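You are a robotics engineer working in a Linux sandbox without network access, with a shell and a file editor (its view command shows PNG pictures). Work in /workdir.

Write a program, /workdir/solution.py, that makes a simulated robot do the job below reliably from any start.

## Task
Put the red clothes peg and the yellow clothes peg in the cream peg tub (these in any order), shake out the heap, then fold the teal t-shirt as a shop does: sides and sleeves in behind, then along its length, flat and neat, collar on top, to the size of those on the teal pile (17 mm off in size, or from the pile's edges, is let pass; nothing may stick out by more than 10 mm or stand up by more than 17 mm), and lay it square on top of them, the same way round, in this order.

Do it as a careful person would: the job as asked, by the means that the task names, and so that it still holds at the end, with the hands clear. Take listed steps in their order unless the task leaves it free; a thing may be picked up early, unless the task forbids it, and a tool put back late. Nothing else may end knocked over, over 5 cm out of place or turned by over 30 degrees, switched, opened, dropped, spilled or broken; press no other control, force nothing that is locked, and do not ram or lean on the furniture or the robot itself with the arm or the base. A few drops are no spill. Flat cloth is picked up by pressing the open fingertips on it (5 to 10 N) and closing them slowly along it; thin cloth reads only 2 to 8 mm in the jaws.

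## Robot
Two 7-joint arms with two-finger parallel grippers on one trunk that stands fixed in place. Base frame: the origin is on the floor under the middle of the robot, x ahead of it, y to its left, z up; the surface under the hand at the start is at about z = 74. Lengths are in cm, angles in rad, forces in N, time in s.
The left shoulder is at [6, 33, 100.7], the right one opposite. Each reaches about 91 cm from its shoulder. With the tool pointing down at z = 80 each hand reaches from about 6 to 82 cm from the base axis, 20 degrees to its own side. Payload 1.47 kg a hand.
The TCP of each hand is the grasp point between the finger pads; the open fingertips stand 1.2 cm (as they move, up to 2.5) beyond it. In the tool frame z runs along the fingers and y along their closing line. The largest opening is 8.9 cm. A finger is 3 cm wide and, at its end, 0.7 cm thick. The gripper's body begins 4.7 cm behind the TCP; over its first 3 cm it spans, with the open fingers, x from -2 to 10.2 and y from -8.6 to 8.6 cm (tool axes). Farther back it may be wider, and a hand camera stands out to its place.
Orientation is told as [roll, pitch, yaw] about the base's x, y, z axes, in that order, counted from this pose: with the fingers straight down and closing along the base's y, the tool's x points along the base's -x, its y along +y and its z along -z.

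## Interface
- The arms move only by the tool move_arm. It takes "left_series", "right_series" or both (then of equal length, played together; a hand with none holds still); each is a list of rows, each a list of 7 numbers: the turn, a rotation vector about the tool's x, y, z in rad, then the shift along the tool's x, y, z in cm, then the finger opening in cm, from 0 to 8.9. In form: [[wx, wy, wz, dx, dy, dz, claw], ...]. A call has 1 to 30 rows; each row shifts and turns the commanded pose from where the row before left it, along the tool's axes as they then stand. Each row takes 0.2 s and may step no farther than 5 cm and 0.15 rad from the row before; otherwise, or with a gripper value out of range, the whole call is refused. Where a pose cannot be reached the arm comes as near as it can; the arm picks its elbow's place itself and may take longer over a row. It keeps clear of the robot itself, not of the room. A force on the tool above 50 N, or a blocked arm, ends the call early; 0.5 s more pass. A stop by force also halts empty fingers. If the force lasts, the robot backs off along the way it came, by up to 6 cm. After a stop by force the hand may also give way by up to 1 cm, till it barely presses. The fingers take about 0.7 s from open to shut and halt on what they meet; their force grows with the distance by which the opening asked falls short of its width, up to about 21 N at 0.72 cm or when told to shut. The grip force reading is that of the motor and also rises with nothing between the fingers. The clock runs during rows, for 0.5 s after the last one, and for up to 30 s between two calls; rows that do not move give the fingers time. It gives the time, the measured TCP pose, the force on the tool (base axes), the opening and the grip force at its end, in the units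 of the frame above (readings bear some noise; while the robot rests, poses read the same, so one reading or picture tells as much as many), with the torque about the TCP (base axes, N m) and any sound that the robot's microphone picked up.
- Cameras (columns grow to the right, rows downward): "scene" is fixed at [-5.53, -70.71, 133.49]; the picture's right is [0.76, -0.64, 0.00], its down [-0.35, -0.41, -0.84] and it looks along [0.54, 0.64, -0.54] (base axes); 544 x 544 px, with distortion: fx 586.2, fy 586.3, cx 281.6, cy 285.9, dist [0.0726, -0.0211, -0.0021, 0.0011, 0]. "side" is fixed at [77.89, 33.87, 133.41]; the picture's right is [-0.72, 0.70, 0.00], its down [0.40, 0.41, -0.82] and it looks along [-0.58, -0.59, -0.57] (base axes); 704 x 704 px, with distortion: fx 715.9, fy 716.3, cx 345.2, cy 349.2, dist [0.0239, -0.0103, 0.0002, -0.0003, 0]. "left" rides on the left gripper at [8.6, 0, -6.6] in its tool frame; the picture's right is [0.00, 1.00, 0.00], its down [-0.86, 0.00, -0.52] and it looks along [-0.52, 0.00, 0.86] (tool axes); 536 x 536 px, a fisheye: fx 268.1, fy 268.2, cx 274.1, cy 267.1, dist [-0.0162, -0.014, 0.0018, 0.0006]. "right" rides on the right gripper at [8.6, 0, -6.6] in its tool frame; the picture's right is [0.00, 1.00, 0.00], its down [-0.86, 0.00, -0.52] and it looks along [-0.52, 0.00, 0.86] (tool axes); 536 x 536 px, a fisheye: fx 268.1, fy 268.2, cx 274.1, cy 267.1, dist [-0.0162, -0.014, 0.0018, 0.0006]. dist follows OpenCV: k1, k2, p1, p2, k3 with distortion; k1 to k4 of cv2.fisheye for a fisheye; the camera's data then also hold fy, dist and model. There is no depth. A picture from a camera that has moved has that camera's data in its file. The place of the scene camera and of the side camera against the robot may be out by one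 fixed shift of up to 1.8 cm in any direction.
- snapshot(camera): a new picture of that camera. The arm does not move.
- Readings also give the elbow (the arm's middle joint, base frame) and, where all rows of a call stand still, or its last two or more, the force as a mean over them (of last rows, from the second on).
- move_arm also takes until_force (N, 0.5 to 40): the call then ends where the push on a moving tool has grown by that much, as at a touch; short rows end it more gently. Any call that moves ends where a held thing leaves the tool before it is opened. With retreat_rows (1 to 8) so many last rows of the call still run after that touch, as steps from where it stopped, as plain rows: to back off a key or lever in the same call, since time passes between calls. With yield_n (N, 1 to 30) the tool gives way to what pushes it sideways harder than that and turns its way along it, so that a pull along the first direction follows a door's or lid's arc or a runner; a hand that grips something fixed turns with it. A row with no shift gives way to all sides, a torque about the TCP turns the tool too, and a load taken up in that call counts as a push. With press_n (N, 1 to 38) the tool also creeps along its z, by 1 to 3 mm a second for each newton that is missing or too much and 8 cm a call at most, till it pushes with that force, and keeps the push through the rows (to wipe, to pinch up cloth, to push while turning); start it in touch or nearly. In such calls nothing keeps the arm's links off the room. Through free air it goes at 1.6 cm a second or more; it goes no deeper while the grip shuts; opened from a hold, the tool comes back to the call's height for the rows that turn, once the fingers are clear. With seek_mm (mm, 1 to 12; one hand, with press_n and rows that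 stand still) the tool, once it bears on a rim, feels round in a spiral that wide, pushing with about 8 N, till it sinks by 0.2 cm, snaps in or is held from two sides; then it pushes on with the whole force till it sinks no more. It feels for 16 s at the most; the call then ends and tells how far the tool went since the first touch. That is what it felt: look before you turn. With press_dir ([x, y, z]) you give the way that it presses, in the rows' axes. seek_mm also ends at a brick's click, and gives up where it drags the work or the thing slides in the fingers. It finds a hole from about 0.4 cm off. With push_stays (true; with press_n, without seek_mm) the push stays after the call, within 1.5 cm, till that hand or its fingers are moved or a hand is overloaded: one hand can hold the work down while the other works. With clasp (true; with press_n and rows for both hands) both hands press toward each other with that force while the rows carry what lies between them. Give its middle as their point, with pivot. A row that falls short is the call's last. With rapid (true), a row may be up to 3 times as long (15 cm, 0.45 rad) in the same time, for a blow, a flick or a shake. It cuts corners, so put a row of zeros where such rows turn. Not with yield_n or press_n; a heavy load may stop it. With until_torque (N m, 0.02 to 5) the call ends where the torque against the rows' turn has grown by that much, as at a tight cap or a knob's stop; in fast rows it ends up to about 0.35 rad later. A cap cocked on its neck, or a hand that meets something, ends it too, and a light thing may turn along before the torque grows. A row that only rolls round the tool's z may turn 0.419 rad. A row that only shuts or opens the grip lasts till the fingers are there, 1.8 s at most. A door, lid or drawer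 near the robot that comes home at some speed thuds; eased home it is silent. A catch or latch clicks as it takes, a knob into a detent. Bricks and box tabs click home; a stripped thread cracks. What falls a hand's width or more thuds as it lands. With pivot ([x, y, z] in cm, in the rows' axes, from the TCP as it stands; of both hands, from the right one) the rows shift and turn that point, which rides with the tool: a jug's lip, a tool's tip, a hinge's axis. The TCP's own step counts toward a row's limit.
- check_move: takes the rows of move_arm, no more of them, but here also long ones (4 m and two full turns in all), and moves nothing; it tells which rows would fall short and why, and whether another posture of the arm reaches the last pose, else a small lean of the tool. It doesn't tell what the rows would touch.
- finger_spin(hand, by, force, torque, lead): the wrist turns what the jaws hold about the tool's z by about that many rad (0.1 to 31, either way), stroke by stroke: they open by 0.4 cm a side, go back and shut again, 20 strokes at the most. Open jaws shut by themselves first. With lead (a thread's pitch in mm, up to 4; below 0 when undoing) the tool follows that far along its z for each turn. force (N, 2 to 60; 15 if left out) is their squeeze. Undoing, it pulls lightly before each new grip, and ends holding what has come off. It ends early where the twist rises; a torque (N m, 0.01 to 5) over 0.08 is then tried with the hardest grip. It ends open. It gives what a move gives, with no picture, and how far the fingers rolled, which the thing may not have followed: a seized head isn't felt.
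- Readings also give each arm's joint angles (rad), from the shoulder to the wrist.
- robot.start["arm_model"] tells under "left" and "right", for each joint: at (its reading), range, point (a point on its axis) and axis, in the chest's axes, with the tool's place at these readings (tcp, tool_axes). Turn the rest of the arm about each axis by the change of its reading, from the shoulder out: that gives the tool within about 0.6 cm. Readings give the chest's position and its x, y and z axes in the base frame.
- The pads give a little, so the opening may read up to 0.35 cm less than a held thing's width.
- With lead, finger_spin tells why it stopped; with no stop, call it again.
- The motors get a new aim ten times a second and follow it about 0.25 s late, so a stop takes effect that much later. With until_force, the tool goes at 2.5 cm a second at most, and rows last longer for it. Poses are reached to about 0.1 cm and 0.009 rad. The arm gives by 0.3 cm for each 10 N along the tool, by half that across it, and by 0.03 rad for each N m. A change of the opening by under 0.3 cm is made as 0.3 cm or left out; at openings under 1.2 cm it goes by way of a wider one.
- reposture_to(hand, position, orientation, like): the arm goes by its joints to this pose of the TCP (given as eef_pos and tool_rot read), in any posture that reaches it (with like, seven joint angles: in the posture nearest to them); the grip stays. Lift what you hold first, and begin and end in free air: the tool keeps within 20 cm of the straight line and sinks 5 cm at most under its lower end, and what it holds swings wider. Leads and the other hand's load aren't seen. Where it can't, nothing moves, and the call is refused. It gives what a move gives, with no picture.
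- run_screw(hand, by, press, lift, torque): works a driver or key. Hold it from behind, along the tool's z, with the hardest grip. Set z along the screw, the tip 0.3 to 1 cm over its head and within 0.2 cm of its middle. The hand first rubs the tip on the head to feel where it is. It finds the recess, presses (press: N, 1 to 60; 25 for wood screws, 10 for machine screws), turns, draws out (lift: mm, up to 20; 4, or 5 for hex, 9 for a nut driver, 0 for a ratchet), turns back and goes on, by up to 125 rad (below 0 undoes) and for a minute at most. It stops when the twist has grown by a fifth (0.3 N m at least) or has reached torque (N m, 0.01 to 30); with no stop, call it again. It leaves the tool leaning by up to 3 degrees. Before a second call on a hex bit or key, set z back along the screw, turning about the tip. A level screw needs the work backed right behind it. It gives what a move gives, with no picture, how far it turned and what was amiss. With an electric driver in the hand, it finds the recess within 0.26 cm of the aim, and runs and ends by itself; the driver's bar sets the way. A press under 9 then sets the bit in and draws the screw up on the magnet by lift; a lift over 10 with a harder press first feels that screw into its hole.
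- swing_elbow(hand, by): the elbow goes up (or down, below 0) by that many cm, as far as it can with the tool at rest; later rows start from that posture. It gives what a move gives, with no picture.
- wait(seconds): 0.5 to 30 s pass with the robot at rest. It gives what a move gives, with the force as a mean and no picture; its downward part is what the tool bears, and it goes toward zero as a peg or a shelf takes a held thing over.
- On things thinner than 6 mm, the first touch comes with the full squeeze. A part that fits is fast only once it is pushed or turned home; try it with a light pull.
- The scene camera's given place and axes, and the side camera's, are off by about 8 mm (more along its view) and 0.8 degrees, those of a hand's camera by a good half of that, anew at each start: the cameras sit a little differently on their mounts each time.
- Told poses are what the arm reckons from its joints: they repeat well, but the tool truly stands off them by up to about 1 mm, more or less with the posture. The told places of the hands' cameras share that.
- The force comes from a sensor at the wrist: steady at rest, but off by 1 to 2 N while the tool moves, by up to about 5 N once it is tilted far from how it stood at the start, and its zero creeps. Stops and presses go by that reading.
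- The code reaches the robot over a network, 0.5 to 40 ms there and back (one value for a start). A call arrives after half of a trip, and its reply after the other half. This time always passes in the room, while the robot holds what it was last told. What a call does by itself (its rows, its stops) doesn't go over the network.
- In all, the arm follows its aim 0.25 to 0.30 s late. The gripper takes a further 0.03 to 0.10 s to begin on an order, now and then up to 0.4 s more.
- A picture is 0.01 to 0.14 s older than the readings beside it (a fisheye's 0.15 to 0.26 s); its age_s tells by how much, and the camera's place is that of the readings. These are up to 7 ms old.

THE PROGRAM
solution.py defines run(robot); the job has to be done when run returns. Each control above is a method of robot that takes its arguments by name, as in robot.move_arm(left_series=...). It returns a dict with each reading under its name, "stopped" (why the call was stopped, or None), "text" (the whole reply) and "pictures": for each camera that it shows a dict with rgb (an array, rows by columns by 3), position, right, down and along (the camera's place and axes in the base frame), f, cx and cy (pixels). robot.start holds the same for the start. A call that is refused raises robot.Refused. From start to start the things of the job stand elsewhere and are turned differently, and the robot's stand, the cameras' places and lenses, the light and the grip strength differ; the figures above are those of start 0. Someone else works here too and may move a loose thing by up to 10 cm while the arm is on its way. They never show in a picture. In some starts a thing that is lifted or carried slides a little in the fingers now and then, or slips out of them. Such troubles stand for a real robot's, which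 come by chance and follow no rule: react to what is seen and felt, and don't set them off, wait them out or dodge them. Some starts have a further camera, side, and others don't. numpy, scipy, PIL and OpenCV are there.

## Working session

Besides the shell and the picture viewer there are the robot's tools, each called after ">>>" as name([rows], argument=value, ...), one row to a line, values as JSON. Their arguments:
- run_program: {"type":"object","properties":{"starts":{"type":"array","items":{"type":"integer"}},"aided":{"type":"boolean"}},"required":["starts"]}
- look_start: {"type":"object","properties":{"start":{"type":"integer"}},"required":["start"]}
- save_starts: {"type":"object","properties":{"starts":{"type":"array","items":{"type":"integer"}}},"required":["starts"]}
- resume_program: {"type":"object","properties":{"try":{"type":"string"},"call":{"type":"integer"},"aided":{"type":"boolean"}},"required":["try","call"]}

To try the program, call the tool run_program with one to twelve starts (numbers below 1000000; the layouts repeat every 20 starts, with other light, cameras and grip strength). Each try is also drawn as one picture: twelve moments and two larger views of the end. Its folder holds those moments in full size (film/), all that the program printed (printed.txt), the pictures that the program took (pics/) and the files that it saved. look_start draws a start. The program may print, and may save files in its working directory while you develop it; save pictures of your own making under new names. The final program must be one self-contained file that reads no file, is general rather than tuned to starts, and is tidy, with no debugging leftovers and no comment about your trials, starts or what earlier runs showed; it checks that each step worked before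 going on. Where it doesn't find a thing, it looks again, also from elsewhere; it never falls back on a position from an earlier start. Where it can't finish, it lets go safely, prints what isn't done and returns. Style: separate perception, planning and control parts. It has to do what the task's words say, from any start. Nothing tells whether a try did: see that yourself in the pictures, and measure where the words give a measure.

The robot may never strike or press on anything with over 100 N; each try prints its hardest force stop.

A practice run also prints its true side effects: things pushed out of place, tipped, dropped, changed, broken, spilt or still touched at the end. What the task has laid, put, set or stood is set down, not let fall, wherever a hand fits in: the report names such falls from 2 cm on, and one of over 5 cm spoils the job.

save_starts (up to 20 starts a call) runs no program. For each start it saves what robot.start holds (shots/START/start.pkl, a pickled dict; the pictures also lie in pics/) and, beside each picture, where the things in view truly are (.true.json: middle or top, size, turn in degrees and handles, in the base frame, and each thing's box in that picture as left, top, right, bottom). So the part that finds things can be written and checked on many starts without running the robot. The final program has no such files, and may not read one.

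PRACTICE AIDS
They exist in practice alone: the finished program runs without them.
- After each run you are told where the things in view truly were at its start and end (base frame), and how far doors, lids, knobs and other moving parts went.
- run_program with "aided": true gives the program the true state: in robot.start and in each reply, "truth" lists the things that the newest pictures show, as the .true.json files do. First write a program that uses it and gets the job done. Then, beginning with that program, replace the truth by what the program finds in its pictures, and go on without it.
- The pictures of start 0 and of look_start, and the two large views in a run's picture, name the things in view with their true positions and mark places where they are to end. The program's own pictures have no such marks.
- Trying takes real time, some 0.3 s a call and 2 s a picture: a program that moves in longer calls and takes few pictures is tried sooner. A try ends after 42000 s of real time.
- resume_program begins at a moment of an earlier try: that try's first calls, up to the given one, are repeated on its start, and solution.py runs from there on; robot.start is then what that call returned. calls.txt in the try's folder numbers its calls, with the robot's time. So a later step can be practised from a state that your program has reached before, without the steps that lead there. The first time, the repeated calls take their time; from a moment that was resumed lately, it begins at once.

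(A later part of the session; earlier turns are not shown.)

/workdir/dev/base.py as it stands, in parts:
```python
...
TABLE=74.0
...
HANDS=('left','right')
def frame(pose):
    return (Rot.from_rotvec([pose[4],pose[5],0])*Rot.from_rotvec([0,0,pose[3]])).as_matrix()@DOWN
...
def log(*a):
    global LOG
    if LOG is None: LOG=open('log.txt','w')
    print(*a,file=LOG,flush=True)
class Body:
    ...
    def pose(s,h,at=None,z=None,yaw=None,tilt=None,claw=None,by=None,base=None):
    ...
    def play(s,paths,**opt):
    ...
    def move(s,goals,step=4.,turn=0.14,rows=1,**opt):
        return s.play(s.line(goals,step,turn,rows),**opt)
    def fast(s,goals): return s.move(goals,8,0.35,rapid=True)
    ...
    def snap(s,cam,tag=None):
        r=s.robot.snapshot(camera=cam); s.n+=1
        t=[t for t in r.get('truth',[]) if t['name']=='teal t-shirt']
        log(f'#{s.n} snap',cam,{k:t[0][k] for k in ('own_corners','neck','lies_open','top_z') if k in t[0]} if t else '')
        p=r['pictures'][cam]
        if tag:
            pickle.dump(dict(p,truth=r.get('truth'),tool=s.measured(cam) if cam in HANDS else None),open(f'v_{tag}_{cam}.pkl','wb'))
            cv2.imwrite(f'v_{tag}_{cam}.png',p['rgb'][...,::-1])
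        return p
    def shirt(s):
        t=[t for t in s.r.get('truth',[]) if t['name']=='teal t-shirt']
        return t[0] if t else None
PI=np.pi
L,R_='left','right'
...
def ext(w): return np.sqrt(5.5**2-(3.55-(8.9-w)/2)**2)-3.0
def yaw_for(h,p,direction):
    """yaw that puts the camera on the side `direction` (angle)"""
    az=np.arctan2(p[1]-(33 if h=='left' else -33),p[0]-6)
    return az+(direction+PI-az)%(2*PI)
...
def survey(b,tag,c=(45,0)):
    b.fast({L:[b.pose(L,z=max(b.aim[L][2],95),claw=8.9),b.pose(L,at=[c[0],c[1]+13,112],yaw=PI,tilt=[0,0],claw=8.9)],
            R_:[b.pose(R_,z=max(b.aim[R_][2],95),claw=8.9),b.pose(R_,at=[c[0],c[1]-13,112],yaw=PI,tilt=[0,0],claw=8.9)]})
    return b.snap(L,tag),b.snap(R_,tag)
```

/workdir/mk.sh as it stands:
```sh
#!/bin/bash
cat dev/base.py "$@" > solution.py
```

>>> run_program(starts=[0,1,2,3,4,5,6,7,8,9,10,11])

```text
start 0: the program ran to its end; ended at 16 s after 9 calls; force stops 0; side effects: none; picture: runs/005_start0/film.png
truly, at the start (base frame, cm): red clothes peg middle [39.1, -31.4, 75.6], turned -86.0 degrees; peg tub top [50.6, -34.5, 75.2], turned -90.0 degrees; yellow clothes peg middle [39.1, -36.9, 75.6], turned -86.0 degrees; teal t-shirt middle [44.9, 0.3, 77.0], its own corners (two of the hem, then the upper outer ends) [[37.8, -0.5, 74.2], [43.3, 0.1, 74.1], [48.5, -9.9, 74.1], [38.9, 7.8, 74.1]], the middle of its top edge [53.5, -2.4, 74.4], 20% lying open; folded teal t-shirt middle [43.1, -52.6, 77.9], turned -89.0 degrees; folded teal t-shirt middle [44.1, -52.2, 75.8], turned -92.0 degrees; plywood shirt board middle [43.6, -45.9, 74.4], turned -90.0 degrees; cream peg tub middle [50.6, -34.5, 76.8], turned -90.0 degrees
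truly, at the end (base frame, cm): red clothes peg middle [39.1, -31.4, 75.6], turned -86.0 degrees; peg tub top [50.6, -34.5, 75.2], turned -90.0 degrees; yellow clothes peg middle [39.1, -36.9, 75.6], turned -86.0 degrees; teal t-shirt middle [44.9, 0.3, 77.0], its own corners (two of the hem, then the upper outer ends) [[37.8, -0.5, 74.2], [43.3, 0.1, 74.1], [48.5, -9.9, 74.1], [38.9, 7.8, 74.1]], the middle of its top edge [53.5, -2.4, 74.4], 20% lying open; cream peg tub middle [50.6, -34.5, 76.8], turned -90.0 degrees; plywood shirt board middle [43.6, -45.9, 74.4], turned -90.0 degrees

start 1: the program ran to its end; ended at 18 s after 9 calls; force stops 0; side effects: none; picture: runs/005_start1/film.png
truly, at the start (base frame, cm): red clothes peg middle [38.3, -33.5, 75.6], turned -95.0 degrees; peg tub top [49.2, -38.2, 75.2], turned -99.0 degrees; yellow clothes peg middle [35.1, -39.7, 75.6], turned -104.0 degrees; teal t-shirt middle [44.9, 0.3, 77.0], its own corners (two of the hem, then the upper outer ends) [[37.8, -0.5, 74.2], [43.3, 0.1, 74.1], [48.5, -9.9, 74.1], [38.9, 7.8, 74.1]], the middle of its top edge [53.5, -2.4, 74.4], 20% lying open; folded teal t-shirt middle [39.1, -55.1, 77.9], turned -97.0 degrees; folded teal t-shirt middle [40.1, -55.4, 75.8], turned -100.0 degrees; plywood shirt board middle [40.6, -48.5, 74.4], turned -99.0 degrees; cream peg tub middle [49.2, -38.2, 76.8], turned -99.0 degrees
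truly, at the end (base frame, cm): red clothes peg middle [38.3, -33.5, 75.6], turned -95.0 degrees; peg tub top [49.2, -38.2, 75.2], turned -99.0 degrees; yellow clothes peg middle [35.1, -39.7, 75.6], turned -104.0 degrees; teal t-shirt middle [44.9, 0.3, 77.0], its own corners (two of the hem, then the upper outer ends) [[37.8, -0.5, 74.2], [43.3, 0.1, 74.1], [48.5, -9.9, 74.1], [38.9, 7.8, 74.1]], the middle of its top edge [53.5, -2.4, 74.4], 20% lying open; cream peg tub middle [49.2, -38.2, 76.8], turned -99.0 degrees; plywood shirt board middle [40.6, -48.5, 74.4], turned -99.0 degrees; folded teal t-shirt middle [39.1, -55.1, 77.9], turned -97.0 degrees; folded teal t-shirt middle [40.1, -55.4, 75.8], turned -100.0 degrees

start 2: the program ran to its end; ended at 18 s after 9 calls; force stops 0; side effects: none; picture: runs/005_start2/film.png
truly, at the start (base frame, cm): red clothes peg middle [36.0, -35.6, 75.6], turned -85.0 degrees; peg tub top [47.5, -38.5, 75.2], turned -89.0 degrees; yellow clothes peg middle [36.1, -41.1, 75.6], turned -85.0 degrees; teal t-shirt middle [44.9, -4.7, 77.0], its own corners (two of the hem, then the upper outer ends) [[37.8, -5.5, 74.2], [43.3, -4.9, 74.1], [48.5, -14.9, 74.1], [38.9, 2.8, 74.1]], the middle of its top edge [53.5, -7.4, 74.4], 20% lying open; folded teal t-shirt middle [40.2, -56.8, 77.9], turned -88.0 degrees; folded teal t-shirt middle [41.2, -56.3, 75.8], turned -91.0 degrees; plywood shirt board middle [40.6, -50.1, 74.4], turned -89.0 degrees; cream peg tub middle [47.5, -38.5, 76.8], turned -89.0 degrees
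truly, at the end (base frame, cm): red clothes peg middle [36.0, -35.6, 75.6], turned -85.0 degrees; peg tub top [47.5, -38.5, 75.2], turned -89.0 degrees; yellow clothes peg middle [36.1, -41.1, 75.6], turned -85.0 degrees; teal t-shirt middle [44.9, -4.7, 77.0], its own corners (two of the hem, then the upper outer ends) [[37.8, -5.5, 74.2], [43.3, -4.9, 74.1], [48.5, -14.9, 74.1], [38.9, 2.8, 74.1]], the middle of its top edge [53.5, -7.4, 74.4], 20% lying open; cream peg tub middle [47.5, -38.5, 76.8], turned -89.0 degrees; plywood shirt board middle [40.6, -50.1, 74.4], turned -89.0 degrees; folded teal t-shirt middle [40.2, -56.8, 77.9], turned -88.0 degrees; folded teal t-shirt middle [41.2, -56.3, 75.8], turned -91.0 degrees

start 3: the program ran to its end; ended at 18 s after 9 calls; force stops 0; side effects: none; picture: runs/005_start3/film.png
truly, at the start (base frame, cm): red clothes peg middle [44.7, -38.7, 75.6], turned 154.0 degrees; peg tub top [55.5, -43.3, 75.2], turned -91.0 degrees; yellow clothes peg middle [44.0, -45.5, 75.6], turned -87.0 degrees; teal t-shirt middle [48.1, -7.3, 77.0], its own corners (two of the hem, then the upper outer ends) [[55.2, -6.5, 74.2], [49.7, -7.1, 74.1], [44.5, 2.9, 74.1], [54.1, -14.8, 74.1]], the middle of its top edge [39.5, -4.6, 74.4], 20% lying open; folded teal t-shirt middle [47.6, -61.3, 77.9], turned -90.0 degrees; folded teal t-shirt middle [48.6, -61.0, 75.8], turned -93.0 degrees; plywood shirt board middle [48.3, -54.6, 74.4], turned -91.0 degrees; cream peg tub middle [55.5, -43.3, 76.8], turned -91.0 degrees
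truly, at the end (base frame, cm): red clothes peg middle [44.7, -38.7, 75.6], turned 154.0 degrees; peg tub top [55.5, -43.3, 75.2], turned -91.0 degrees; yellow clothes peg middle [44.0, -45.5, 75.6], turned -87.0 degrees; teal t-shirt middle [48.1, -7.3, 77.0], its own corners (two of the hem, then the upper outer ends) [[55.2, -6.5, 74.2], [49.7, -7.1, 74.1], [44.5, 2.9, 74.1], [54.1, -14.8, 74.1]], the middle of its top edge [39.5, -4.6, 74.4], 20% lying open; cream peg tub middle [55.5, -43.3, 76.8], turned -91.0 degrees; plywood shirt board middle [48.3, -54.6, 74.4], turned -91.0 degrees; folded teal t-shirt middle [47.6, -61.3, 77.9], turned -90.0 degrees; folded teal t-shirt middle [48.6, -61.0, 75.8], turned -93.0 degrees

start 4: the program ran to its end; ended at 16 s after 9 calls; force stops 0; side effects: none; picture: runs/005_start4/film.png
truly, at the start (base frame, cm): red clothes peg middle [38.2, -33.6, 75.6], turned -88.0 degrees; peg tub top [49.6, -37.1, 75.2], turned -92.0 degrees; yellow clothes peg middle [38.0, -39.1, 75.6], turned -88.0 degrees; teal t-shirt middle [44.9, 0.3, 77.0], its own corners (two of the hem, then the upper outer ends) [[37.8, -0.5, 74.2], [43.3, 0.1, 74.1], [48.5, -9.9, 74.1], [38.9, 7.8, 74.1]], the middle of its top edge [53.5, -2.4, 74.4], 20% lying open; folded teal t-shirt middle [41.3, -54.9, 77.9], turned -91.0 degrees; folded teal t-shirt middle [42.3, -54.8, 75.8], turned -94.0 degrees; plywood shirt board middle [42.1, -48.3, 74.4], turned -92.0 degrees; cream peg tub middle [49.6, -37.1, 76.8], turned -92.0 degrees
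truly, at the end (base frame, cm): red clothes peg middle [38.2, -33.6, 75.6], turned -88.0 degrees; peg tub top [49.6, -37.1, 75.2], turned -92.0 degrees; yellow clothes peg middle [38.0, -39.1, 75.6], turned -88.0 degrees; teal t-shirt middle [44.9, 0.3, 77.0], its own corners (two of the hem, then the upper outer ends) [[37.8, -0.5, 74.2], [43.3, 0.1, 74.1], [48.5, -9.9, 74.1], [38.9, 7.8, 74.1]], the middle of its top edge [53.5, -2.4, 74.4], 20% lying open; cream peg tub middle [49.6, -37.1, 76.8], turned -92.0 degrees

start 5: the program ran to its end; ended at 15 s after 9 calls; force stops 0; side effects: none; picture: runs/005_start5/film.png
truly, at the start (base frame, cm): red clothes peg middle [35.3, -33.8, 75.6], turned -80.0 degrees; peg tub top [47.1, -35.6, 75.2], turned -84.0 degrees; yellow clothes peg middle [35.9, -39.3, 75.6], turned -80.0 degrees; teal t-shirt middle [44.9, 0.3, 77.0], its own corners (two of the hem, then the upper outer ends) [[37.8, -0.5, 74.2], [43.3, 0.1, 74.1], [48.5, -9.9, 74.1], [38.9, 7.8, 74.1]], the middle of its top edge [53.5, -2.4, 74.4], 20% lying open; folded teal t-shirt middle [41.4, -54.4, 77.9], turned -83.0 degrees; cream peg tub middle [47.1, -35.6, 76.8], turned -84.0 degrees; folded teal t-shirt middle [42.6, -53.5, 75.8], turned -86.0 degrees; plywood shirt board middle [41.3, -47.8, 74.4], turned -84.0 degrees
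truly, at the end (base frame, cm): red clothes peg middle [35.3, -33.8, 75.6], turned -80.0 degrees; peg tub top [47.1, -35.6, 75.2], turned -84.0 degrees; yellow clothes peg middle [35.9, -39.3, 75.6], turned -80.0 degrees; teal t-shirt middle [44.9, 0.3, 77.0], its own corners (two of the hem, then the upper outer ends) [[37.8, -0.5, 74.2], [43.3, 0.1, 74.1], [48.5, -9.9, 74.1], [38.9, 7.8, 74.1]], the middle of its top edge [53.5, -2.4, 74.4], 20% lying open; cream peg tub middle [47.1, -35.6, 76.8], turned -84.0 degrees; plywood shirt board middle [41.3, -47.8, 74.4], turned -84.0 degrees

start 6: the program ran to its end; ended at 18 s after 9 calls; force stops 0; side effects: none; picture: runs/005_start6/film.png
truly, at the start (base frame, cm): red clothes peg middle [40.2, -32.0, 75.6], turned -91.0 degrees; peg tub top [51.4, -36.0, 75.2], turned -95.0 degrees; yellow clothes peg middle [39.7, -37.4, 75.6], turned -91.0 degrees; teal t-shirt middle [49.9, 0.3, 77.0], its own corners (two of the hem, then the upper outer ends) [[42.8, -0.5, 74.2], [48.3, 0.1, 74.1], [53.5, -9.9, 74.1], [43.9, 7.8, 74.1]], the middle of its top edge [58.5, -2.4, 74.4], 20% lying open; folded teal t-shirt middle [42.2, -53.4, 77.9], turned -94.0 degrees; folded teal t-shirt middle [43.2, -53.5, 75.8], turned -97.0 degrees; plywood shirt board middle [43.3, -46.8, 74.4], turned -95.0 degrees; cream peg tub middle [51.4, -36.0, 76.8], turned -95.0 degrees
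truly, at the end (base frame, cm): red clothes peg middle [40.2, -32.0, 75.6], turned -91.0 degrees; peg tub top [51.4, -36.0, 75.2], turned -95.0 degrees; yellow clothes peg middle [39.7, -37.4, 75.6], turned -91.0 degrees; teal t-shirt middle [49.9, 0.3, 77.0], its own corners (two of the hem, then the upper outer ends) [[42.8, -0.5, 74.2], [48.3, 0.1, 74.1], [53.5, -9.9, 74.1], [43.9, 7.8, 74.1]], the middle of its top edge [58.5, -2.4, 74.4], 20% lying open; cream peg tub middle [51.4, -36.0, 76.8], turned -95.0 degrees; plywood shirt board middle [43.3, -46.8, 74.4], turned -95.0 degrees; folded teal t-shirt middle [42.2, -53.4, 77.9], turned -94.0 degrees; folded teal t-shirt middle [43.2, -53.5, 75.8], turned -97.0 degrees

start 7: the program ran to its end; ended at 15 s after 9 calls; force stops 0; side effects: none; picture: runs/005_start7/film.png
truly, at the start (base frame, cm): red clothes peg middle [37.4, -33.7, 75.6], turned -83.0 degrees; peg tub top [49.0, -36.1, 75.2], turned -87.0 degrees; yellow clothes peg middle [37.7, -39.2, 75.6], turned -83.0 degrees; teal t-shirt middle [44.9, 0.3, 77.0], its own corners (two of the hem, then the upper outer ends) [[37.8, -0.5, 74.2], [43.3, 0.1, 74.1], [48.5, -9.9, 74.1], [38.9, 7.8, 74.1]], the middle of its top edge [53.5, -2.4, 74.4], 20% lying open; folded teal t-shirt middle [42.5, -54.7, 77.9], turned -86.0 degrees; folded teal t-shirt middle [43.7, -54.0, 75.8], turned -88.0 degrees; cream peg tub middle [49.0, -36.1, 76.8], turned -87.0 degrees; plywood shirt board middle [42.6, -48.0, 74.4], turned -87.0 degrees
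truly, at the end (base frame, cm): red clothes peg middle [37.4, -33.7, 75.6], turned -83.0 degrees; peg tub top [49.0, -36.1, 75.2], turned -87.0 degrees; yellow clothes peg middle [37.7, -39.2, 75.6], turned -83.0 degrees; teal t-shirt middle [44.9, 0.3, 77.0], its own corners (two of the hem, then the upper outer ends) [[37.8, -0.5, 74.2], [43.3, 0.1, 74.1], [48.5, -9.9, 74.1], [38.9, 7.8, 74.1]], the middle of its top edge [53.5, -2.4, 74.4], 20% lying open; cream peg tub middle [49.0, -36.1, 76.8], turned -87.0 degrees; plywood shirt board middle [42.6, -48.0, 74.4], turned -87.0 degrees; folded teal t-shirt middle [42.5, -54.7, 77.9], turned -86.0 degrees; folded teal t-shirt middle [43.7, -54.0, 75.8], turned -88.0 degrees

start 8: the program ran to its end; ended at 11 s after 5 calls; force stops 0; side effects: none; picture: runs/005_start8/film.png
truly, at the start (base frame, cm): red clothes peg middle [37.8, -29.9, 75.6], turned 140.0 degrees; peg tub top [48.6, -34.7, 75.2], turned -88.0 degrees; yellow clothes peg middle [37.3, -37.6, 75.6], turned -84.0 degrees; teal t-shirt middle [43.1, -2.2, 77.0], its own corners (two of the hem, then the upper outer ends) [[50.2, -1.5, 74.2], [44.7, -2.1, 74.1], [39.5, 7.9, 74.1], [49.1, -9.8, 74.1]], the middle of its top edge [34.5, 0.4, 74.4], 20% lying open; folded teal t-shirt middle [41.9, -53.1, 77.9], turned -86.0 degrees; folded teal t-shirt middle [43.1, -52.5, 75.8], turned -89.0 degrees; plywood shirt board middle [42.1, -46.4, 74.4], turned -88.0 degrees; cream peg tub middle [48.6, -34.7, 76.8], turned -88.0 degrees
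truly, at the end (base frame, cm): red clothes peg middle [37.8, -29.9, 75.6], turned 140.0 degrees; peg tub top [48.6, -34.7, 75.2], turned -88.0 degrees; yellow clothes peg middle [37.3, -37.6, 75.6], turned -84.0 degrees; teal t-shirt middle [43.1, -2.2, 77.0], its own corners (two of the hem, then the upper outer ends) [[50.2, -1.5, 74.2], [44.7, -2.1, 74.1], [39.5, 7.9, 74.1], [49.1, -9.8, 74.1]], the middle of its top edge [34.5, 0.4, 74.4], 20% lying open; cream peg tub middle [48.6, -34.7, 76.8], turned -88.0 degrees; pink washing tub middle [66.3, 31.3, 77.5], turned -11.0 degrees; plywood shirt board middle [42.1, -46.4, 74.4], turned -88.0 degrees

start 9: the program ran to its end; ended at 10 s after 5 calls; force stops 0; side effects: none; picture: runs/005_start9/film.png
truly, at the start (base frame, cm): red clothes peg middle [37.0, -30.7, 75.6], turned -85.0 degrees; peg tub top [48.5, -33.6, 75.2], turned -89.0 degrees; yellow clothes peg middle [37.1, -36.2, 75.6], turned -85.0 degrees; teal t-shirt middle [43.1, -2.3, 77.0], its own corners (two of the hem, then the upper outer ends) [[50.2, -1.5, 74.2], [44.7, -2.1, 74.1], [39.5, 7.9, 74.1], [49.1, -9.8, 74.1]], the middle of its top edge [34.5, 0.4, 74.4], 20% lying open; folded teal t-shirt middle [41.3, -51.8, 77.9], turned -88.0 degrees; folded teal t-shirt middle [42.3, -51.4, 75.8], turned -90.0 degrees; plywood shirt board middle [41.7, -45.2, 74.4], turned -89.0 degrees; cream peg tub middle [48.5, -33.6, 76.8], turned -89.0 degrees
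truly, at the end (base frame, cm): red clothes peg middle [37.0, -30.7, 75.6], turned -85.0 degrees; peg tub top [48.5, -33.6, 75.2], turned -89.0 degrees; yellow clothes peg middle [37.1, -36.2, 75.6], turned -85.0 degrees; teal t-shirt middle [43.1, -2.3, 77.0], its own corners (two of the hem, then the upper outer ends) [[50.2, -1.5, 74.2], [44.7, -2.1, 74.1], [39.5, 7.9, 74.1], [49.1, -9.8, 74.1]], the middle of its top edge [34.5, 0.4, 74.4], 20% lying open; cream peg tub middle [48.5, -33.6, 76.8], turned -89.0 degrees; pink washing tub middle [67.4, 32.6, 77.5], turned 2.0 degrees; plywood shirt board middle [41.7, -45.2, 74.4], turned -89.0 degrees

start 10: the program ran to its end; ended at 8 s after 5 calls; force stops 0; side effects: none; picture: runs/005_start10/film.png
truly, at the start (base frame, cm): red clothes peg middle [32.8, -31.8, 75.6], turned 84.0 degrees; peg tub top [48.8, -34.7, 75.2], turned -89.0 degrees; yellow clothes peg middle [34.9, -36.7, 75.6], turned 117.0 degrees; teal t-shirt middle [43.1, -2.3, 77.0], its own corners (two of the hem, then the upper outer ends) [[50.2, -1.5, 74.2], [44.7, -2.1, 74.1], [39.5, 7.9, 74.1], [49.1, -9.8, 74.1]], the middle of its top edge [34.5, 0.4, 74.4], 20% lying open; folded teal t-shirt middle [41.5, -53.0, 77.9], turned -88.0 degrees; folded teal t-shirt middle [42.5, -52.5, 75.8], turned -91.0 degrees; plywood shirt board middle [41.9, -46.3, 74.4], turned -89.0 degrees; cream peg tub middle [48.8, -34.7, 76.8], turned -89.0 degrees
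truly, at the end (base frame, cm): red clothes peg middle [32.8, -31.8, 75.6], turned 84.0 degrees; peg tub top [48.8, -34.7, 75.2], turned -89.0 degrees; yellow clothes peg middle [34.9, -36.7, 75.6], turned 117.0 degrees; teal t-shirt middle [43.1, -2.3, 77.0], its own corners (two of the hem, then the upper outer ends) [[50.2, -1.5, 74.2], [44.7, -2.1, 74.1], [39.5, 7.9, 74.1], [49.1, -9.8, 74.1]], the middle of its top edge [34.5, 0.4, 74.4], 20% lying open; pink washing tub middle [55.5, 33.7, 77.5], turned 19.0 degrees; cream peg tub middle [48.8, -34.7, 76.8], turned -89.0 degrees

start 11: the program ran to its end; ended at 11 s after 8 calls; force stops 0; side effects: none; picture: runs/005_start11/film.png
truly, at the start (base frame, cm): red clothes peg middle [37.7, -38.2, 75.6], turned -126.0 degrees; peg tub top [47.1, -40.9, 75.2], turned -89.0 degrees; yellow clothes peg middle [35.7, -43.6, 75.6], turned -85.0 degrees; teal t-shirt middle [43.1, -7.3, 77.0], its own corners (two of the hem, then the upper outer ends) [[50.2, -6.5, 74.2], [44.7, -7.1, 74.1], [39.5, 2.9, 74.1], [49.1, -14.8, 74.1]], the middle of its top edge [34.5, -4.6, 74.4], 20% lying open; folded teal t-shirt middle [40.0, -59.2, 77.9], turned -88.0 degrees; cream peg tub middle [47.1, -40.9, 76.8], turned -89.0 degrees; plywood shirt board middle [40.4, -52.5, 74.4], turned -89.0 degrees; folded teal t-shirt middle [41.0, -58.7, 75.8], turned -90.0 degrees
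truly, at the end (base frame, cm): red clothes peg middle [37.7, -38.2, 75.6], turned -126.0 degrees; peg tub top [47.1, -40.9, 75.2], turned -89.0 degrees; yellow clothes peg middle [35.7, -43.6, 75.6], turned -85.0 degrees; teal t-shirt middle [43.1, -7.3, 77.0], its own corners (two of the hem, then the upper outer ends) [[50.2, -6.5, 74.2], [44.7, -7.1, 74.1], [39.5, 2.9, 74.1], [49.1, -14.8, 74.1]], the middle of its top edge [34.5, -4.6, 74.4], 20% lying open; pink washing tub middle [66.8, 29.8, 77.5], turned -17.0 degrees; cream peg tub middle [47.1, -40.9, 76.8], turned -89.0 degrees
```

```bash
cd /workdir; for i in 0 1 2 3 4 5 6 7 8 9 10 11; do echo == $i; grep '>>' runs/005_start$i/log.txt | sed 's/np.float64//g' | cut -c1-200; done; grep -h -v '>>' runs/005_start*/log.txt | sed -E 's/.*g=[0-9.]+ //' | sort | uniq -c | sort -rn | cut -c1-250 | head
```

```text
== 0
>> pre dt 4.4 [((0.1), (0.0), [-0.4, 27.71, 129.31]), ((0.1), (0.0), [13.81, -13.91, 122.09])] None
>> -20 dt 2.8 [((0.8), (0.07), [-1.69, 19.21, 125.89]), ((0.1), (0.0), [20.2, -13.69, 118.31])] None
>> -10 dt 1.5 [((15.4), (0.07), [-2.1, 18.8, 125.61]), ((12.5), (0.0), [18.81, -14.28, 119.9])] None
>> 0 dt 0.8 [((24.1), (0.06), [-3.09, 16.8, 124.0]), ((20.6), (0.01), [17.49, -15.29, 121.6])] None
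>> 10 dt 1.6 [((25.3), (0.06), [-4.11, 12.81, 120.11]), ((19.8), (0.0), [15.92, -18.8, 124.91])] None
>> 15 dt 1.9 [((21.1), (0.04), [-3.0, 5.58, 108.01]), ((15.0), (0.0), [14.21, -23.39, 127.69])] None
>> 20 dt 1.0 [((23.9), (0.04), [2.1, 3.71, 96.88]), ((18.1), (0.0), [13.89, -24.49, 128.1])] None
== 1
>> pre dt 3.1 [((0.1), (0.0), [14.09, 31.81, 129.31]), ((0.1), (0.0), [4.11, -18.8, 126.8])] None
>> -20 dt 3.3 [((1.5), (0.13), [16.29, 30.8, 128.48]), ((3.1), (0.26), [0.49, -3.8, 100.69])] None
>> -10 dt 2.2 [((13.4), (0.1), [17.4, 33.7, 128.19]), ((13.3), (0.25), [0.71, -3.69, 100.0])] None
>> 0 dt 2.7 [((0.1), (0.0), [24.29, 25.6, 123.0]), ((0.1), (0.0), [3.53, -4.3, 108.31])] None
>> 10 dt 2.0 [((0.1), (0.0), [25.99, 16.4, 115.19]), ((0.1), (0.0), [3.48, -3.7, 105.1])] None
>> 15 dt 1.4 [((3.1), (0.0), [24.82, 11.7, 109.49]), ((0.1), (0.0), [3.51, -3.41, 102.61])] None
>> 20 dt 0.9 [((10.5), (0.0), [25.1, 12.28, 110.4]), ((5.2), (0.0), [3.8, -3.29, 101.89])] None
== 2
>> pre dt 4.4 [((0.1), (0.0), [7.6, 31.71, 130.37]), ((0.1), (0.0), [18.82, -14.71, 120.4])] None
>> -20 dt 3.2 [((0.1), (0.0), [3.8, 11.01, 120.71]), ((0.1), (0.0), [22.59, -12.61, 114.61])] None
>> -10 dt 2.1 [((0.1), (0.0), [-0.01, 12.39, 121.3]), ((0.0), (0.0), [16.82, -18.2, 124.09])] None
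>> 0 dt 1.3 [((0.1), (0.0), [0.31, 11.81, 120.9]), ((0.1), (0.0), [12.5, -25.99, 128.89])] None
>> 10 dt 2.0 [((0.3), (0.0), [1.6, 4.3, 107.11]), ((0.1), (0.0), [9.49, -34.89, 130.18])] None
>> 15 dt 1.6 [((6.9), (0.0), [3.3, 3.5, 103.5]), ((3.9), (0.0), [8.99, -36.4, 130.11])] None
>> 20 dt 0.8 [((14.7), (0.0), [3.3, 3.5, 103.5]), ((8.8), (0.0), [8.5, -37.0, 130.11])] None
== 3
>> pre dt 4.0 [((0.1), (0.0), [7.2, 32.2, 130.39]), ((0.1), (0.0), [1.0, -25.21, 129.01])] None
>> -20 dt 2.6 [((0.1), (0.01), [10.11, 30.92, 130.09]), ((0.2), (0.01), [-6.8, -8.3, 111.28])] None
>> -10 dt 2.2 [((0.1), (0.0), [12.91, 29.49, 129.42]), ((0.1), (0.01), [-5.1, -10.3, 116.39])] None
>> 0 dt 1.3 [((0.1), (0.0), [20.21, 24.9, 125.61]), ((0.1), (0.01), [-2.3, -11.8, 119.9])] None
>> 10 dt 2.0 [((0.1), (0.0), [25.8, 16.61, 115.72]), ((0.2), (0.01), [0.11, -11.4, 120.31])] None
>> 15 dt 1.7 [((5.1), (0.0), [26.29, 13.6, 110.5]), ((3.9), (0.01), [1.3, -11.0, 120.2])] None
>> 20 dt 1.7 [((12.3), (0.0), [26.3, 13.0, 109.31]), ((8.8), (0.01), [2.3, -10.91, 120.31])] None
== 4
>> pre dt 3.9 [((0.1), (0.0), [-2.68, 25.5, 128.22]), ((0.2), (0.0), [15.59, -15.57, 122.89])] None
>> -20 dt 3.3 [((0.0), (0.0), [-7.7, 16.91, 121.7]), ((0.1), (0.0), [23.4, -11.89, 112.42])] None
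>> -10 dt 2.2 [((1.8), (0.0), [-7.72, 8.61, 110.81]), ((0.2), (0.0), [20.0, -16.21, 120.9])] None
>> 0 dt 1.6 [((13.3), (0.0), [-7.72, 8.61, 110.81]), ((8.7), (0.0), [19.3, -17.3, 122.21])] None
>> 10 dt 0.7 [((21.0), (0.0), [-7.61, 8.42, 110.39]), ((14.7), (0.0), [18.2, -18.29, 123.6])] None
>> 15 dt 1.0 [((26.2), (0.0), [-7.61, 8.42, 110.39]), ((17.9), (0.0), [17.52, -19.79, 124.8])] None
>> 20 dt 0.8 [((32.5), (0.0), [-7.5, 8.21, 109.89]), ((22.2), (0.0), [16.93, -20.48, 125.4])] None
== 5
>> pre dt 4.0 [((0.1), (0.0), [15.71, 32.52, 128.78]), ((0.1), (0.0), [-0.2, -18.41, 125.89])] None
>> -20 dt 2.0 [((2.6), (0.23), [18.9, 30.4, 127.39]), ((3.6), (0.31), [-5.51, -7.6, 111.2])] None
>> -10 dt 0.8 [((14.0), (0.19), [18.8, 29.9, 127.39]), ((13.3), (0.3), [-5.6, -7.59, 110.9])] None
>> 0 dt 2.9 [((0.2), (0.0), [26.12, 19.11, 117.61]), ((0.2), (0.0), [-5.9, -9.01, 113.6])] None
>> 10 dt 0.9 [((9.7), (0.0), [26.72, 17.09, 114.91]), ((7.9), (0.0), [-6.69, -8.99, 113.0])] None
>> 15 dt 1.0 [((16.0), (0.0), [27.0, 16.09, 113.5]), ((12.4), (0.0), [-7.21, -9.01, 112.39])] None
>> 20 dt 0.7 [((22.5), (0.0), [26.79, 16.0, 113.4]), ((16.8), (0.0), [-7.51, -8.8, 111.49])] None
== 6
>> pre dt 4.6 [((0.1), (0.01), [5.9, 28.19, 130.09]), ((0.1), (0.01), [19.71, -15.3, 120.29])] None
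>> -20 dt 1.9 [((0.1), (0.0), [3.6, 23.2, 128.7]), ((0.1), (0.0), [27.71, -14.5, 108.99])] None
>> -10 dt 2.2 [((0.1), (0.0), [-3.81, 18.69, 124.9]), ((0.1), (0.0), [20.89, -17.19, 121.09])] None
>> 0 dt 1.3 [((0.1), (0.0), [-4.9, 13.3, 120.2]), ((0.1), (0.0), [16.0, -22.5, 126.7])] None
>> 10 dt 2.9 [((0.1), (0.0), [3.1, 3.59, 96.71]), ((0.1), (0.0), [11.91, -29.62, 129.7])] None
>> 15 dt 0.9 [((7.7), (0.0), [2.99, 3.7, 96.61]), ((4.0), (0.01), [11.38, -31.11, 129.91])] None
>> 20 dt 1.5 [((15.5), (0.0), [3.0, 3.69, 96.7]), ((8.8), (0.0), [11.1, -31.9, 130.01])] None
== 7
>> pre dt 4.0 [((0.0), (0.0), [8.9, 32.39, 130.32]), ((0.1), (0.0), [-4.88, -24.1, 126.98])] None
>> -20 dt 1.9 [((0.1), (0.0), [13.4, 30.99, 129.5]), ((1.5), (0.09), [-8.8, -13.9, 118.1])] None
>> -10 dt 1.3 [((0.1), (0.0), [16.5, 29.5, 128.3]), ((0.1), (0.01), [-9.49, -16.11, 119.72])] None
>> 0 dt 1.9 [((0.1), (0.0), [23.82, 24.3, 123.0]), ((0.2), (0.0), [-7.68, -17.5, 122.09])] None
>> 10 dt 2.1 [((3.5), (0.0), [27.79, 15.8, 111.5]), ((0.1), (0.0), [-5.47, -17.4, 123.3])] None
>> 15 dt 0.7 [((10.8), (0.0), [27.8, 15.69, 111.33]), ((5.2), (0.0), [-4.71, -17.6, 123.8])] None
>> 20 dt 0.8 [((18.1), (0.0), [27.81, 15.79, 111.5]), ((10.4), (0.0), [-3.61, -17.79, 124.49])] None
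== 8
>> 0 dt 4.9 [((0.0), (0.01), [24.11, 23.1, 122.1]), ((0.1), (0.0), [26.7, -24.39, 120.29])] None
>> 1 dt 1.8 [((0.1), (0.0), [24.8, 22.68, 121.39]), ((0.1), (0.01), [22.12, -37.19, 125.4])] None
>> 2 dt 2.4 [((0.1), (0.0), [26.22, 19.9, 118.19]), ((0.1), (0.01), [21.59, -49.4, 120.0])] None
== 9
>> 0 dt 3.4 [((0.1), (0.0), [16.89, 12.3, 119.1]), ((0.1), (0.0), [27.19, -40.78, 120.1])] None
>> 1 dt 2.3 [((0.1), (0.0), [12.7, 23.28, 128.02]), ((0.1), (0.0), [27.4, -37.59, 120.9])] None
>> 2 dt 1.8 [((0.0), (0.0), [8.82, 29.18, 130.1]), ((0.1), (0.0), [29.69, -34.61, 118.7])] None
== 10
>> 0 dt 3.3 [((0.0), (0.0), [-1.28, 36.38, 129.39]), ((0.1), (0.0), [27.3, -14.12, 109.51])] None
>> 1 dt 1.7 [((0.1), (0.0), [1.7, 34.01, 130.1]), ((0.1), (0.0), [25.0, -14.9, 114.72])] None
>> 2 dt 1.0 [((12.9), (0.18), [4.83, 31.8, 130.4]), ((4.1), (0.15), [24.19, -15.4, 116.42])] None
== 11
>> 20 dt 4.2 [((0.1), (0.0), [12.41, 30.09, 129.59]), ((0.1), (0.0), [8.68, -23.62, 128.79])] None
>> 14 dt 1.5 [((0.1), (0.0), [13.69, 29.48, 129.19]), ((0.0), (0.0), [8.61, -21.39, 128.0])] None
>> 12 dt 0.8 [((0.0), (0.0), [14.2, 29.31, 129.11]), ((0.1), (0.0), [8.6, -20.69, 127.7])] None
>> 10 dt 0.7 [((0.4), (0.01), [14.58, 29.21, 128.99]), ((0.5), (0.01), [8.61, -20.29, 127.49])] None
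>> 8 dt 0.8 [((1.2), (0.04), [14.69, 29.19, 128.9]), ((1.4), (0.04), [8.99, -20.8, 127.7])] None
>> 6 dt 0.6 [((2.1), (0.05), [14.6, 29.31, 129.01]), ((2.3), (0.05), [9.1, -20.89, 127.71])] stopped in row 1 (left hand): the arm was blocked (hand on the other arm); the commanded pose is now the me
     54   
     48 {'rapid': True}  
      8 #9 snap side 
      4   left hand out of reach, approached as far as the arm can: row 1 (row 1: the arm is stretched; short by 3.3 cm and 0.0 rad)
      4   left hand out of reach, approached as far as the arm can: row 1 (row 1: the arm is stretched; short by 2.7 cm and 0.0 rad)
      3 #5 snap side 
      2  stopped in row 1 (left hand): the arm was blocked (hand on the other arm); the commanded pose is now the measured one left hand out of reach, approached as far as the arm can: row 1 (row 1: the arm would meet the other arm; short by 1.2 cm a
      2   right hand out of reach, approached as far as the arm can: row 7 (row 7: the arm would meet the robot's body; short by 1.4 cm and 0.087 rad)
      2   right hand out of reach, approached as far as the arm can: row 7 (row 7: the arm would meet the robot's body; short by 0.9 cm and 0.087 rad)
      2   right hand out of reach, approached as far as the arm can: row 7 (row 7: joint 7 at its end (1 is at the shoulder); short by 1.6 cm and 0.122 rad)
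```

```bash
cd /workdir
tail -8 runs/004_start0/calls.txt
cat >> dev/base.py <<'E'
def unit(v): v=np.asarray(v,float); return v/np.linalg.norm(v)
def ang(v): return np.arctan2(v[1],v[0])
def lean(d,a):
    """tilt vector: fingers point toward horizontal direction d by angle a"""
    return np.array([d[1],-d[0]])*a
def edge_pinch(b,spots,w=3.4,force=6,floor=TABLE,above=6,tag=None):
    """spots: hand -> (m, n, camera direction); the finger at m stays put, the other sweeps in along n"""
    top={h:b.pose(h,at=[*(m-n*w/2),floor+ext(w)+above],yaw=yaw_for(h,m,ang(c)),tilt=[0,0],claw=w) for h,(m,n,c) in spots.items()}
    b.fast(top)
    b.move({h:b.pose(h,z=floor+ext(w)+0.6) for h in spots},step=3)
    cl=[w,w,*np.linspace(w,1.4,4)[1:],0,0]; sh=[0,0.01,*np.linspace(0,(w-1.4)/2,4)[1:],w/2-0.2,w/2-0.19]
    b.play({h:np.array([b.pose(h,claw=c,by=[*(n*s),0]) for c,s in zip(cl,sh)]) for h,(m,n,_) in spots.items()},press_n=force)
    if tag:
        for h in spots: b.snap(h,tag)
def arc(b,land,n,rise=0.8,h1=1.2,tilt=0.,rows=10):
    paths={}
    for h,q in land.items():
        a=b.aim[h]; r=np.linalg.norm(q-a[:2])/2; P=[]
        for t in np.linspace(0,1,rows+1)[1:]:
            s=(1-np.cos(PI*t))/2; tl=tilt*t
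            tip=np.array([*(a[:2]+(q-a[:2])*s),a[2]-2.43+(TABLE+h1-a[2]+2.43)*t+rise*r*np.sin(PI*t)])
            p=b.pose(h,tilt=lean(-n,tl)); p[:3]=tip-2.43*frame(p)[:,2]; P.append(p)
        paths[h]=np.array(P)
    b.play(paths,rapid=True)
def let_go(b,hands,w=3.5,away=(0,0),up=8):
    b.play({h:np.array([b.pose(h,claw=w,by=[0,0,0.02]),b.pose(h,claw=w,by=[0,0,0.04]),b.pose(h,claw=w,by=[away[0]*.5,away[1]*.5,1]),b.pose(h,claw=w,by=[away[0],away[1],up/2]),b.pose(h,claw=w,by=[away[0],away[1],up])]) for h in hands})
E
cat > dev/e4.py <<'E'
def shirt_frame(b):
    t=b.shirt(); C=np.array(t['own_corners'])[:,:2]; N=np.array(t['neck'][:2])
    o=C[:2].mean(0); v=unit(N-o); u=np.array([v[1],-v[0]])
    H=sorted(C[:2],key=lambda p:-p@u); S=sorted(C[2:],key=lambda p:-p@u)
    log('frame',o,v,[np.round([(p-o)@u,(p-o)@v],1) for p in [*H,*S,N]])
    return o,u,v,H,S,N
def run(robot):
    b=Body(robot); sg={L:1,R_:-1}
    o,u,v,H,S,N=shirt_frame(b)
    u=unit(H[0]-H[1]); v=np.array([-u[1],u[0]])
    edge_pinch(b,{h:(p-sg[h]*u*1.7+v*2.2,v,sg[h]*u) for h,p in zip(HANDS,H)},tag='p1')
    half=np.linalg.norm(b.aim[L][:2]-b.aim[R_][:2])/2+0.2; yc=-2
    Y={L:1.5*PI,R_:0.5*PI}
    b.move({h:[b.pose(h,at=[45,yc+sg[h]*half,92],yaw=Y[h]),b.pose(h,at=[30,yc+sg[h]*half,122],yaw=Y[h])] for h in HANDS},step=6,rapid=True)
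    b.snap('side','h1')
    b.move({h:[b.pose(h,at=[x,yc+sg[h]*half,z]) for x,z in [(22,119),(28,114),(56,84),(63,77.5)]] for h in HANDS},step=4.5)
    let_go(b,HANDS,away=(1.5,0))
    survey(b,'flat',(43,yc))
    if b.shirt()['lies_open']<0.8: return
    o,u,v,H,S,N=shirt_frame(b)
    for i,s in enumerate((1,-1)):
        far,near=(L,R_) if s>0 else (R_,L); n=-s*u
        m={far:H[i]+n*2.2+v*1.7,near:S[i]+n*2.8-v*0.8}
        edge_pinch(b,{far:(m[far],n,-v),near:(m[near],n,-v)},tag=f's{i}p')
        arc(b,{h:p+n*(2*(s*(p-o)@u-9.45)-0.6) for h,p in m.items()},n,tilt=0.5*i,h1=1.2+0.4*i)
        b.snap(far,f's{i}a');b.snap(near,f's{i}a');b.snap('side',f's{i}a')
        let_go(b,HANDS,away=n*1.5)
        b.fast({near:b.pose(near,at=[35,yc-s*15,100]),far:b.pose(far,at=[55,yc+s*15,100])})
        survey(b,f's{i}',(43,yc))
    t=b.shirt(); o2=np.array(t['own_corners'])[:2,:2].mean(0); N=np.array(t['neck'][:2])
    Ltot=(N-o2)@v+1.2; vf=Ltot-22.9
    m={h:o2+sg[h]*u*6.5+v*2.4 for h in HANDS}
    edge_pinch(b,{h:(m[h],v,sg[h]*u) for h in HANDS},w=3.6,tag='lp')
    arc(b,{h:p+v*(2*(vf-2.4)-1.3) for h,p in m.items()},v,tilt=0.4,h1=2.2,rows=13)
    b.snap(L,'la');b.snap('side','la')
    let_go(b,HANDS,away=v*1.5)
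    survey(b,'l',(38,yc));b.snap('side','l')
    log(b.shirt())
E
./mk.sh dev/e4.py
```

```text
17 17.8 s snapshot
18 21.9 s move_arm
19 21.9 s snapshot
20 23.1 s move_arm
21 25.8 s move_arm
22 25.8 s snapshot
23 25.9 s snapshot
24 25.9 s snapshot
```

>>> resume_program(try="004_start0", call=21, aided=true)

```text
start 0: the program ran to its end; ended at 86 s after 53 calls; force stops 0; side effects: none; picture: runs/006_start0/film.png
truly, at the start (base frame, cm): red clothes peg middle [39.1, -31.4, 75.6], turned -86.0 degrees; peg tub top [50.6, -34.5, 75.2], turned -90.0 degrees; yellow clothes peg middle [39.1, -36.9, 75.6], turned -86.0 degrees; teal t-shirt middle [44.9, 0.3, 77.0], its own corners (two of the hem, then the upper outer ends) [[37.8, -0.5, 74.2], [43.3, 0.1, 74.1], [48.5, -9.9, 74.1], [38.9, 7.8, 74.1]], the middle of its top edge [53.5, -2.4, 74.4], 20% lying open; folded teal t-shirt middle [43.1, -52.6, 77.9], turned -89.0 degrees; folded teal t-shirt middle [44.1, -52.2, 75.8], turned -92.0 degrees; plywood shirt board middle [43.6, -45.9, 74.4], turned -90.0 degrees; cream peg tub middle [50.6, -34.5, 76.8], turned -90.0 degrees
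truly, at the end (base frame, cm): red clothes peg middle [39.1, -31.4, 75.6], turned -86.0 degrees; peg tub top [50.6, -34.5, 75.2], turned -90.0 degrees; yellow clothes peg middle [39.1, -36.9, 75.6], turned -86.0 degrees; teal t-shirt middle [37.9, -3.3, 75.3], its own corners (two of the hem, then the upper outer ends) [[39.1, 1.0, 77.6], [37.0, -8.8, 75.7], [33.6, -5.6, 75.7], [33.1, -1.6, 75.4]], the middle of its top edge [27.1, -3.9, 74.2], 32% lying open; cream peg tub middle [50.6, -34.5, 76.8], turned -90.0 degrees
```

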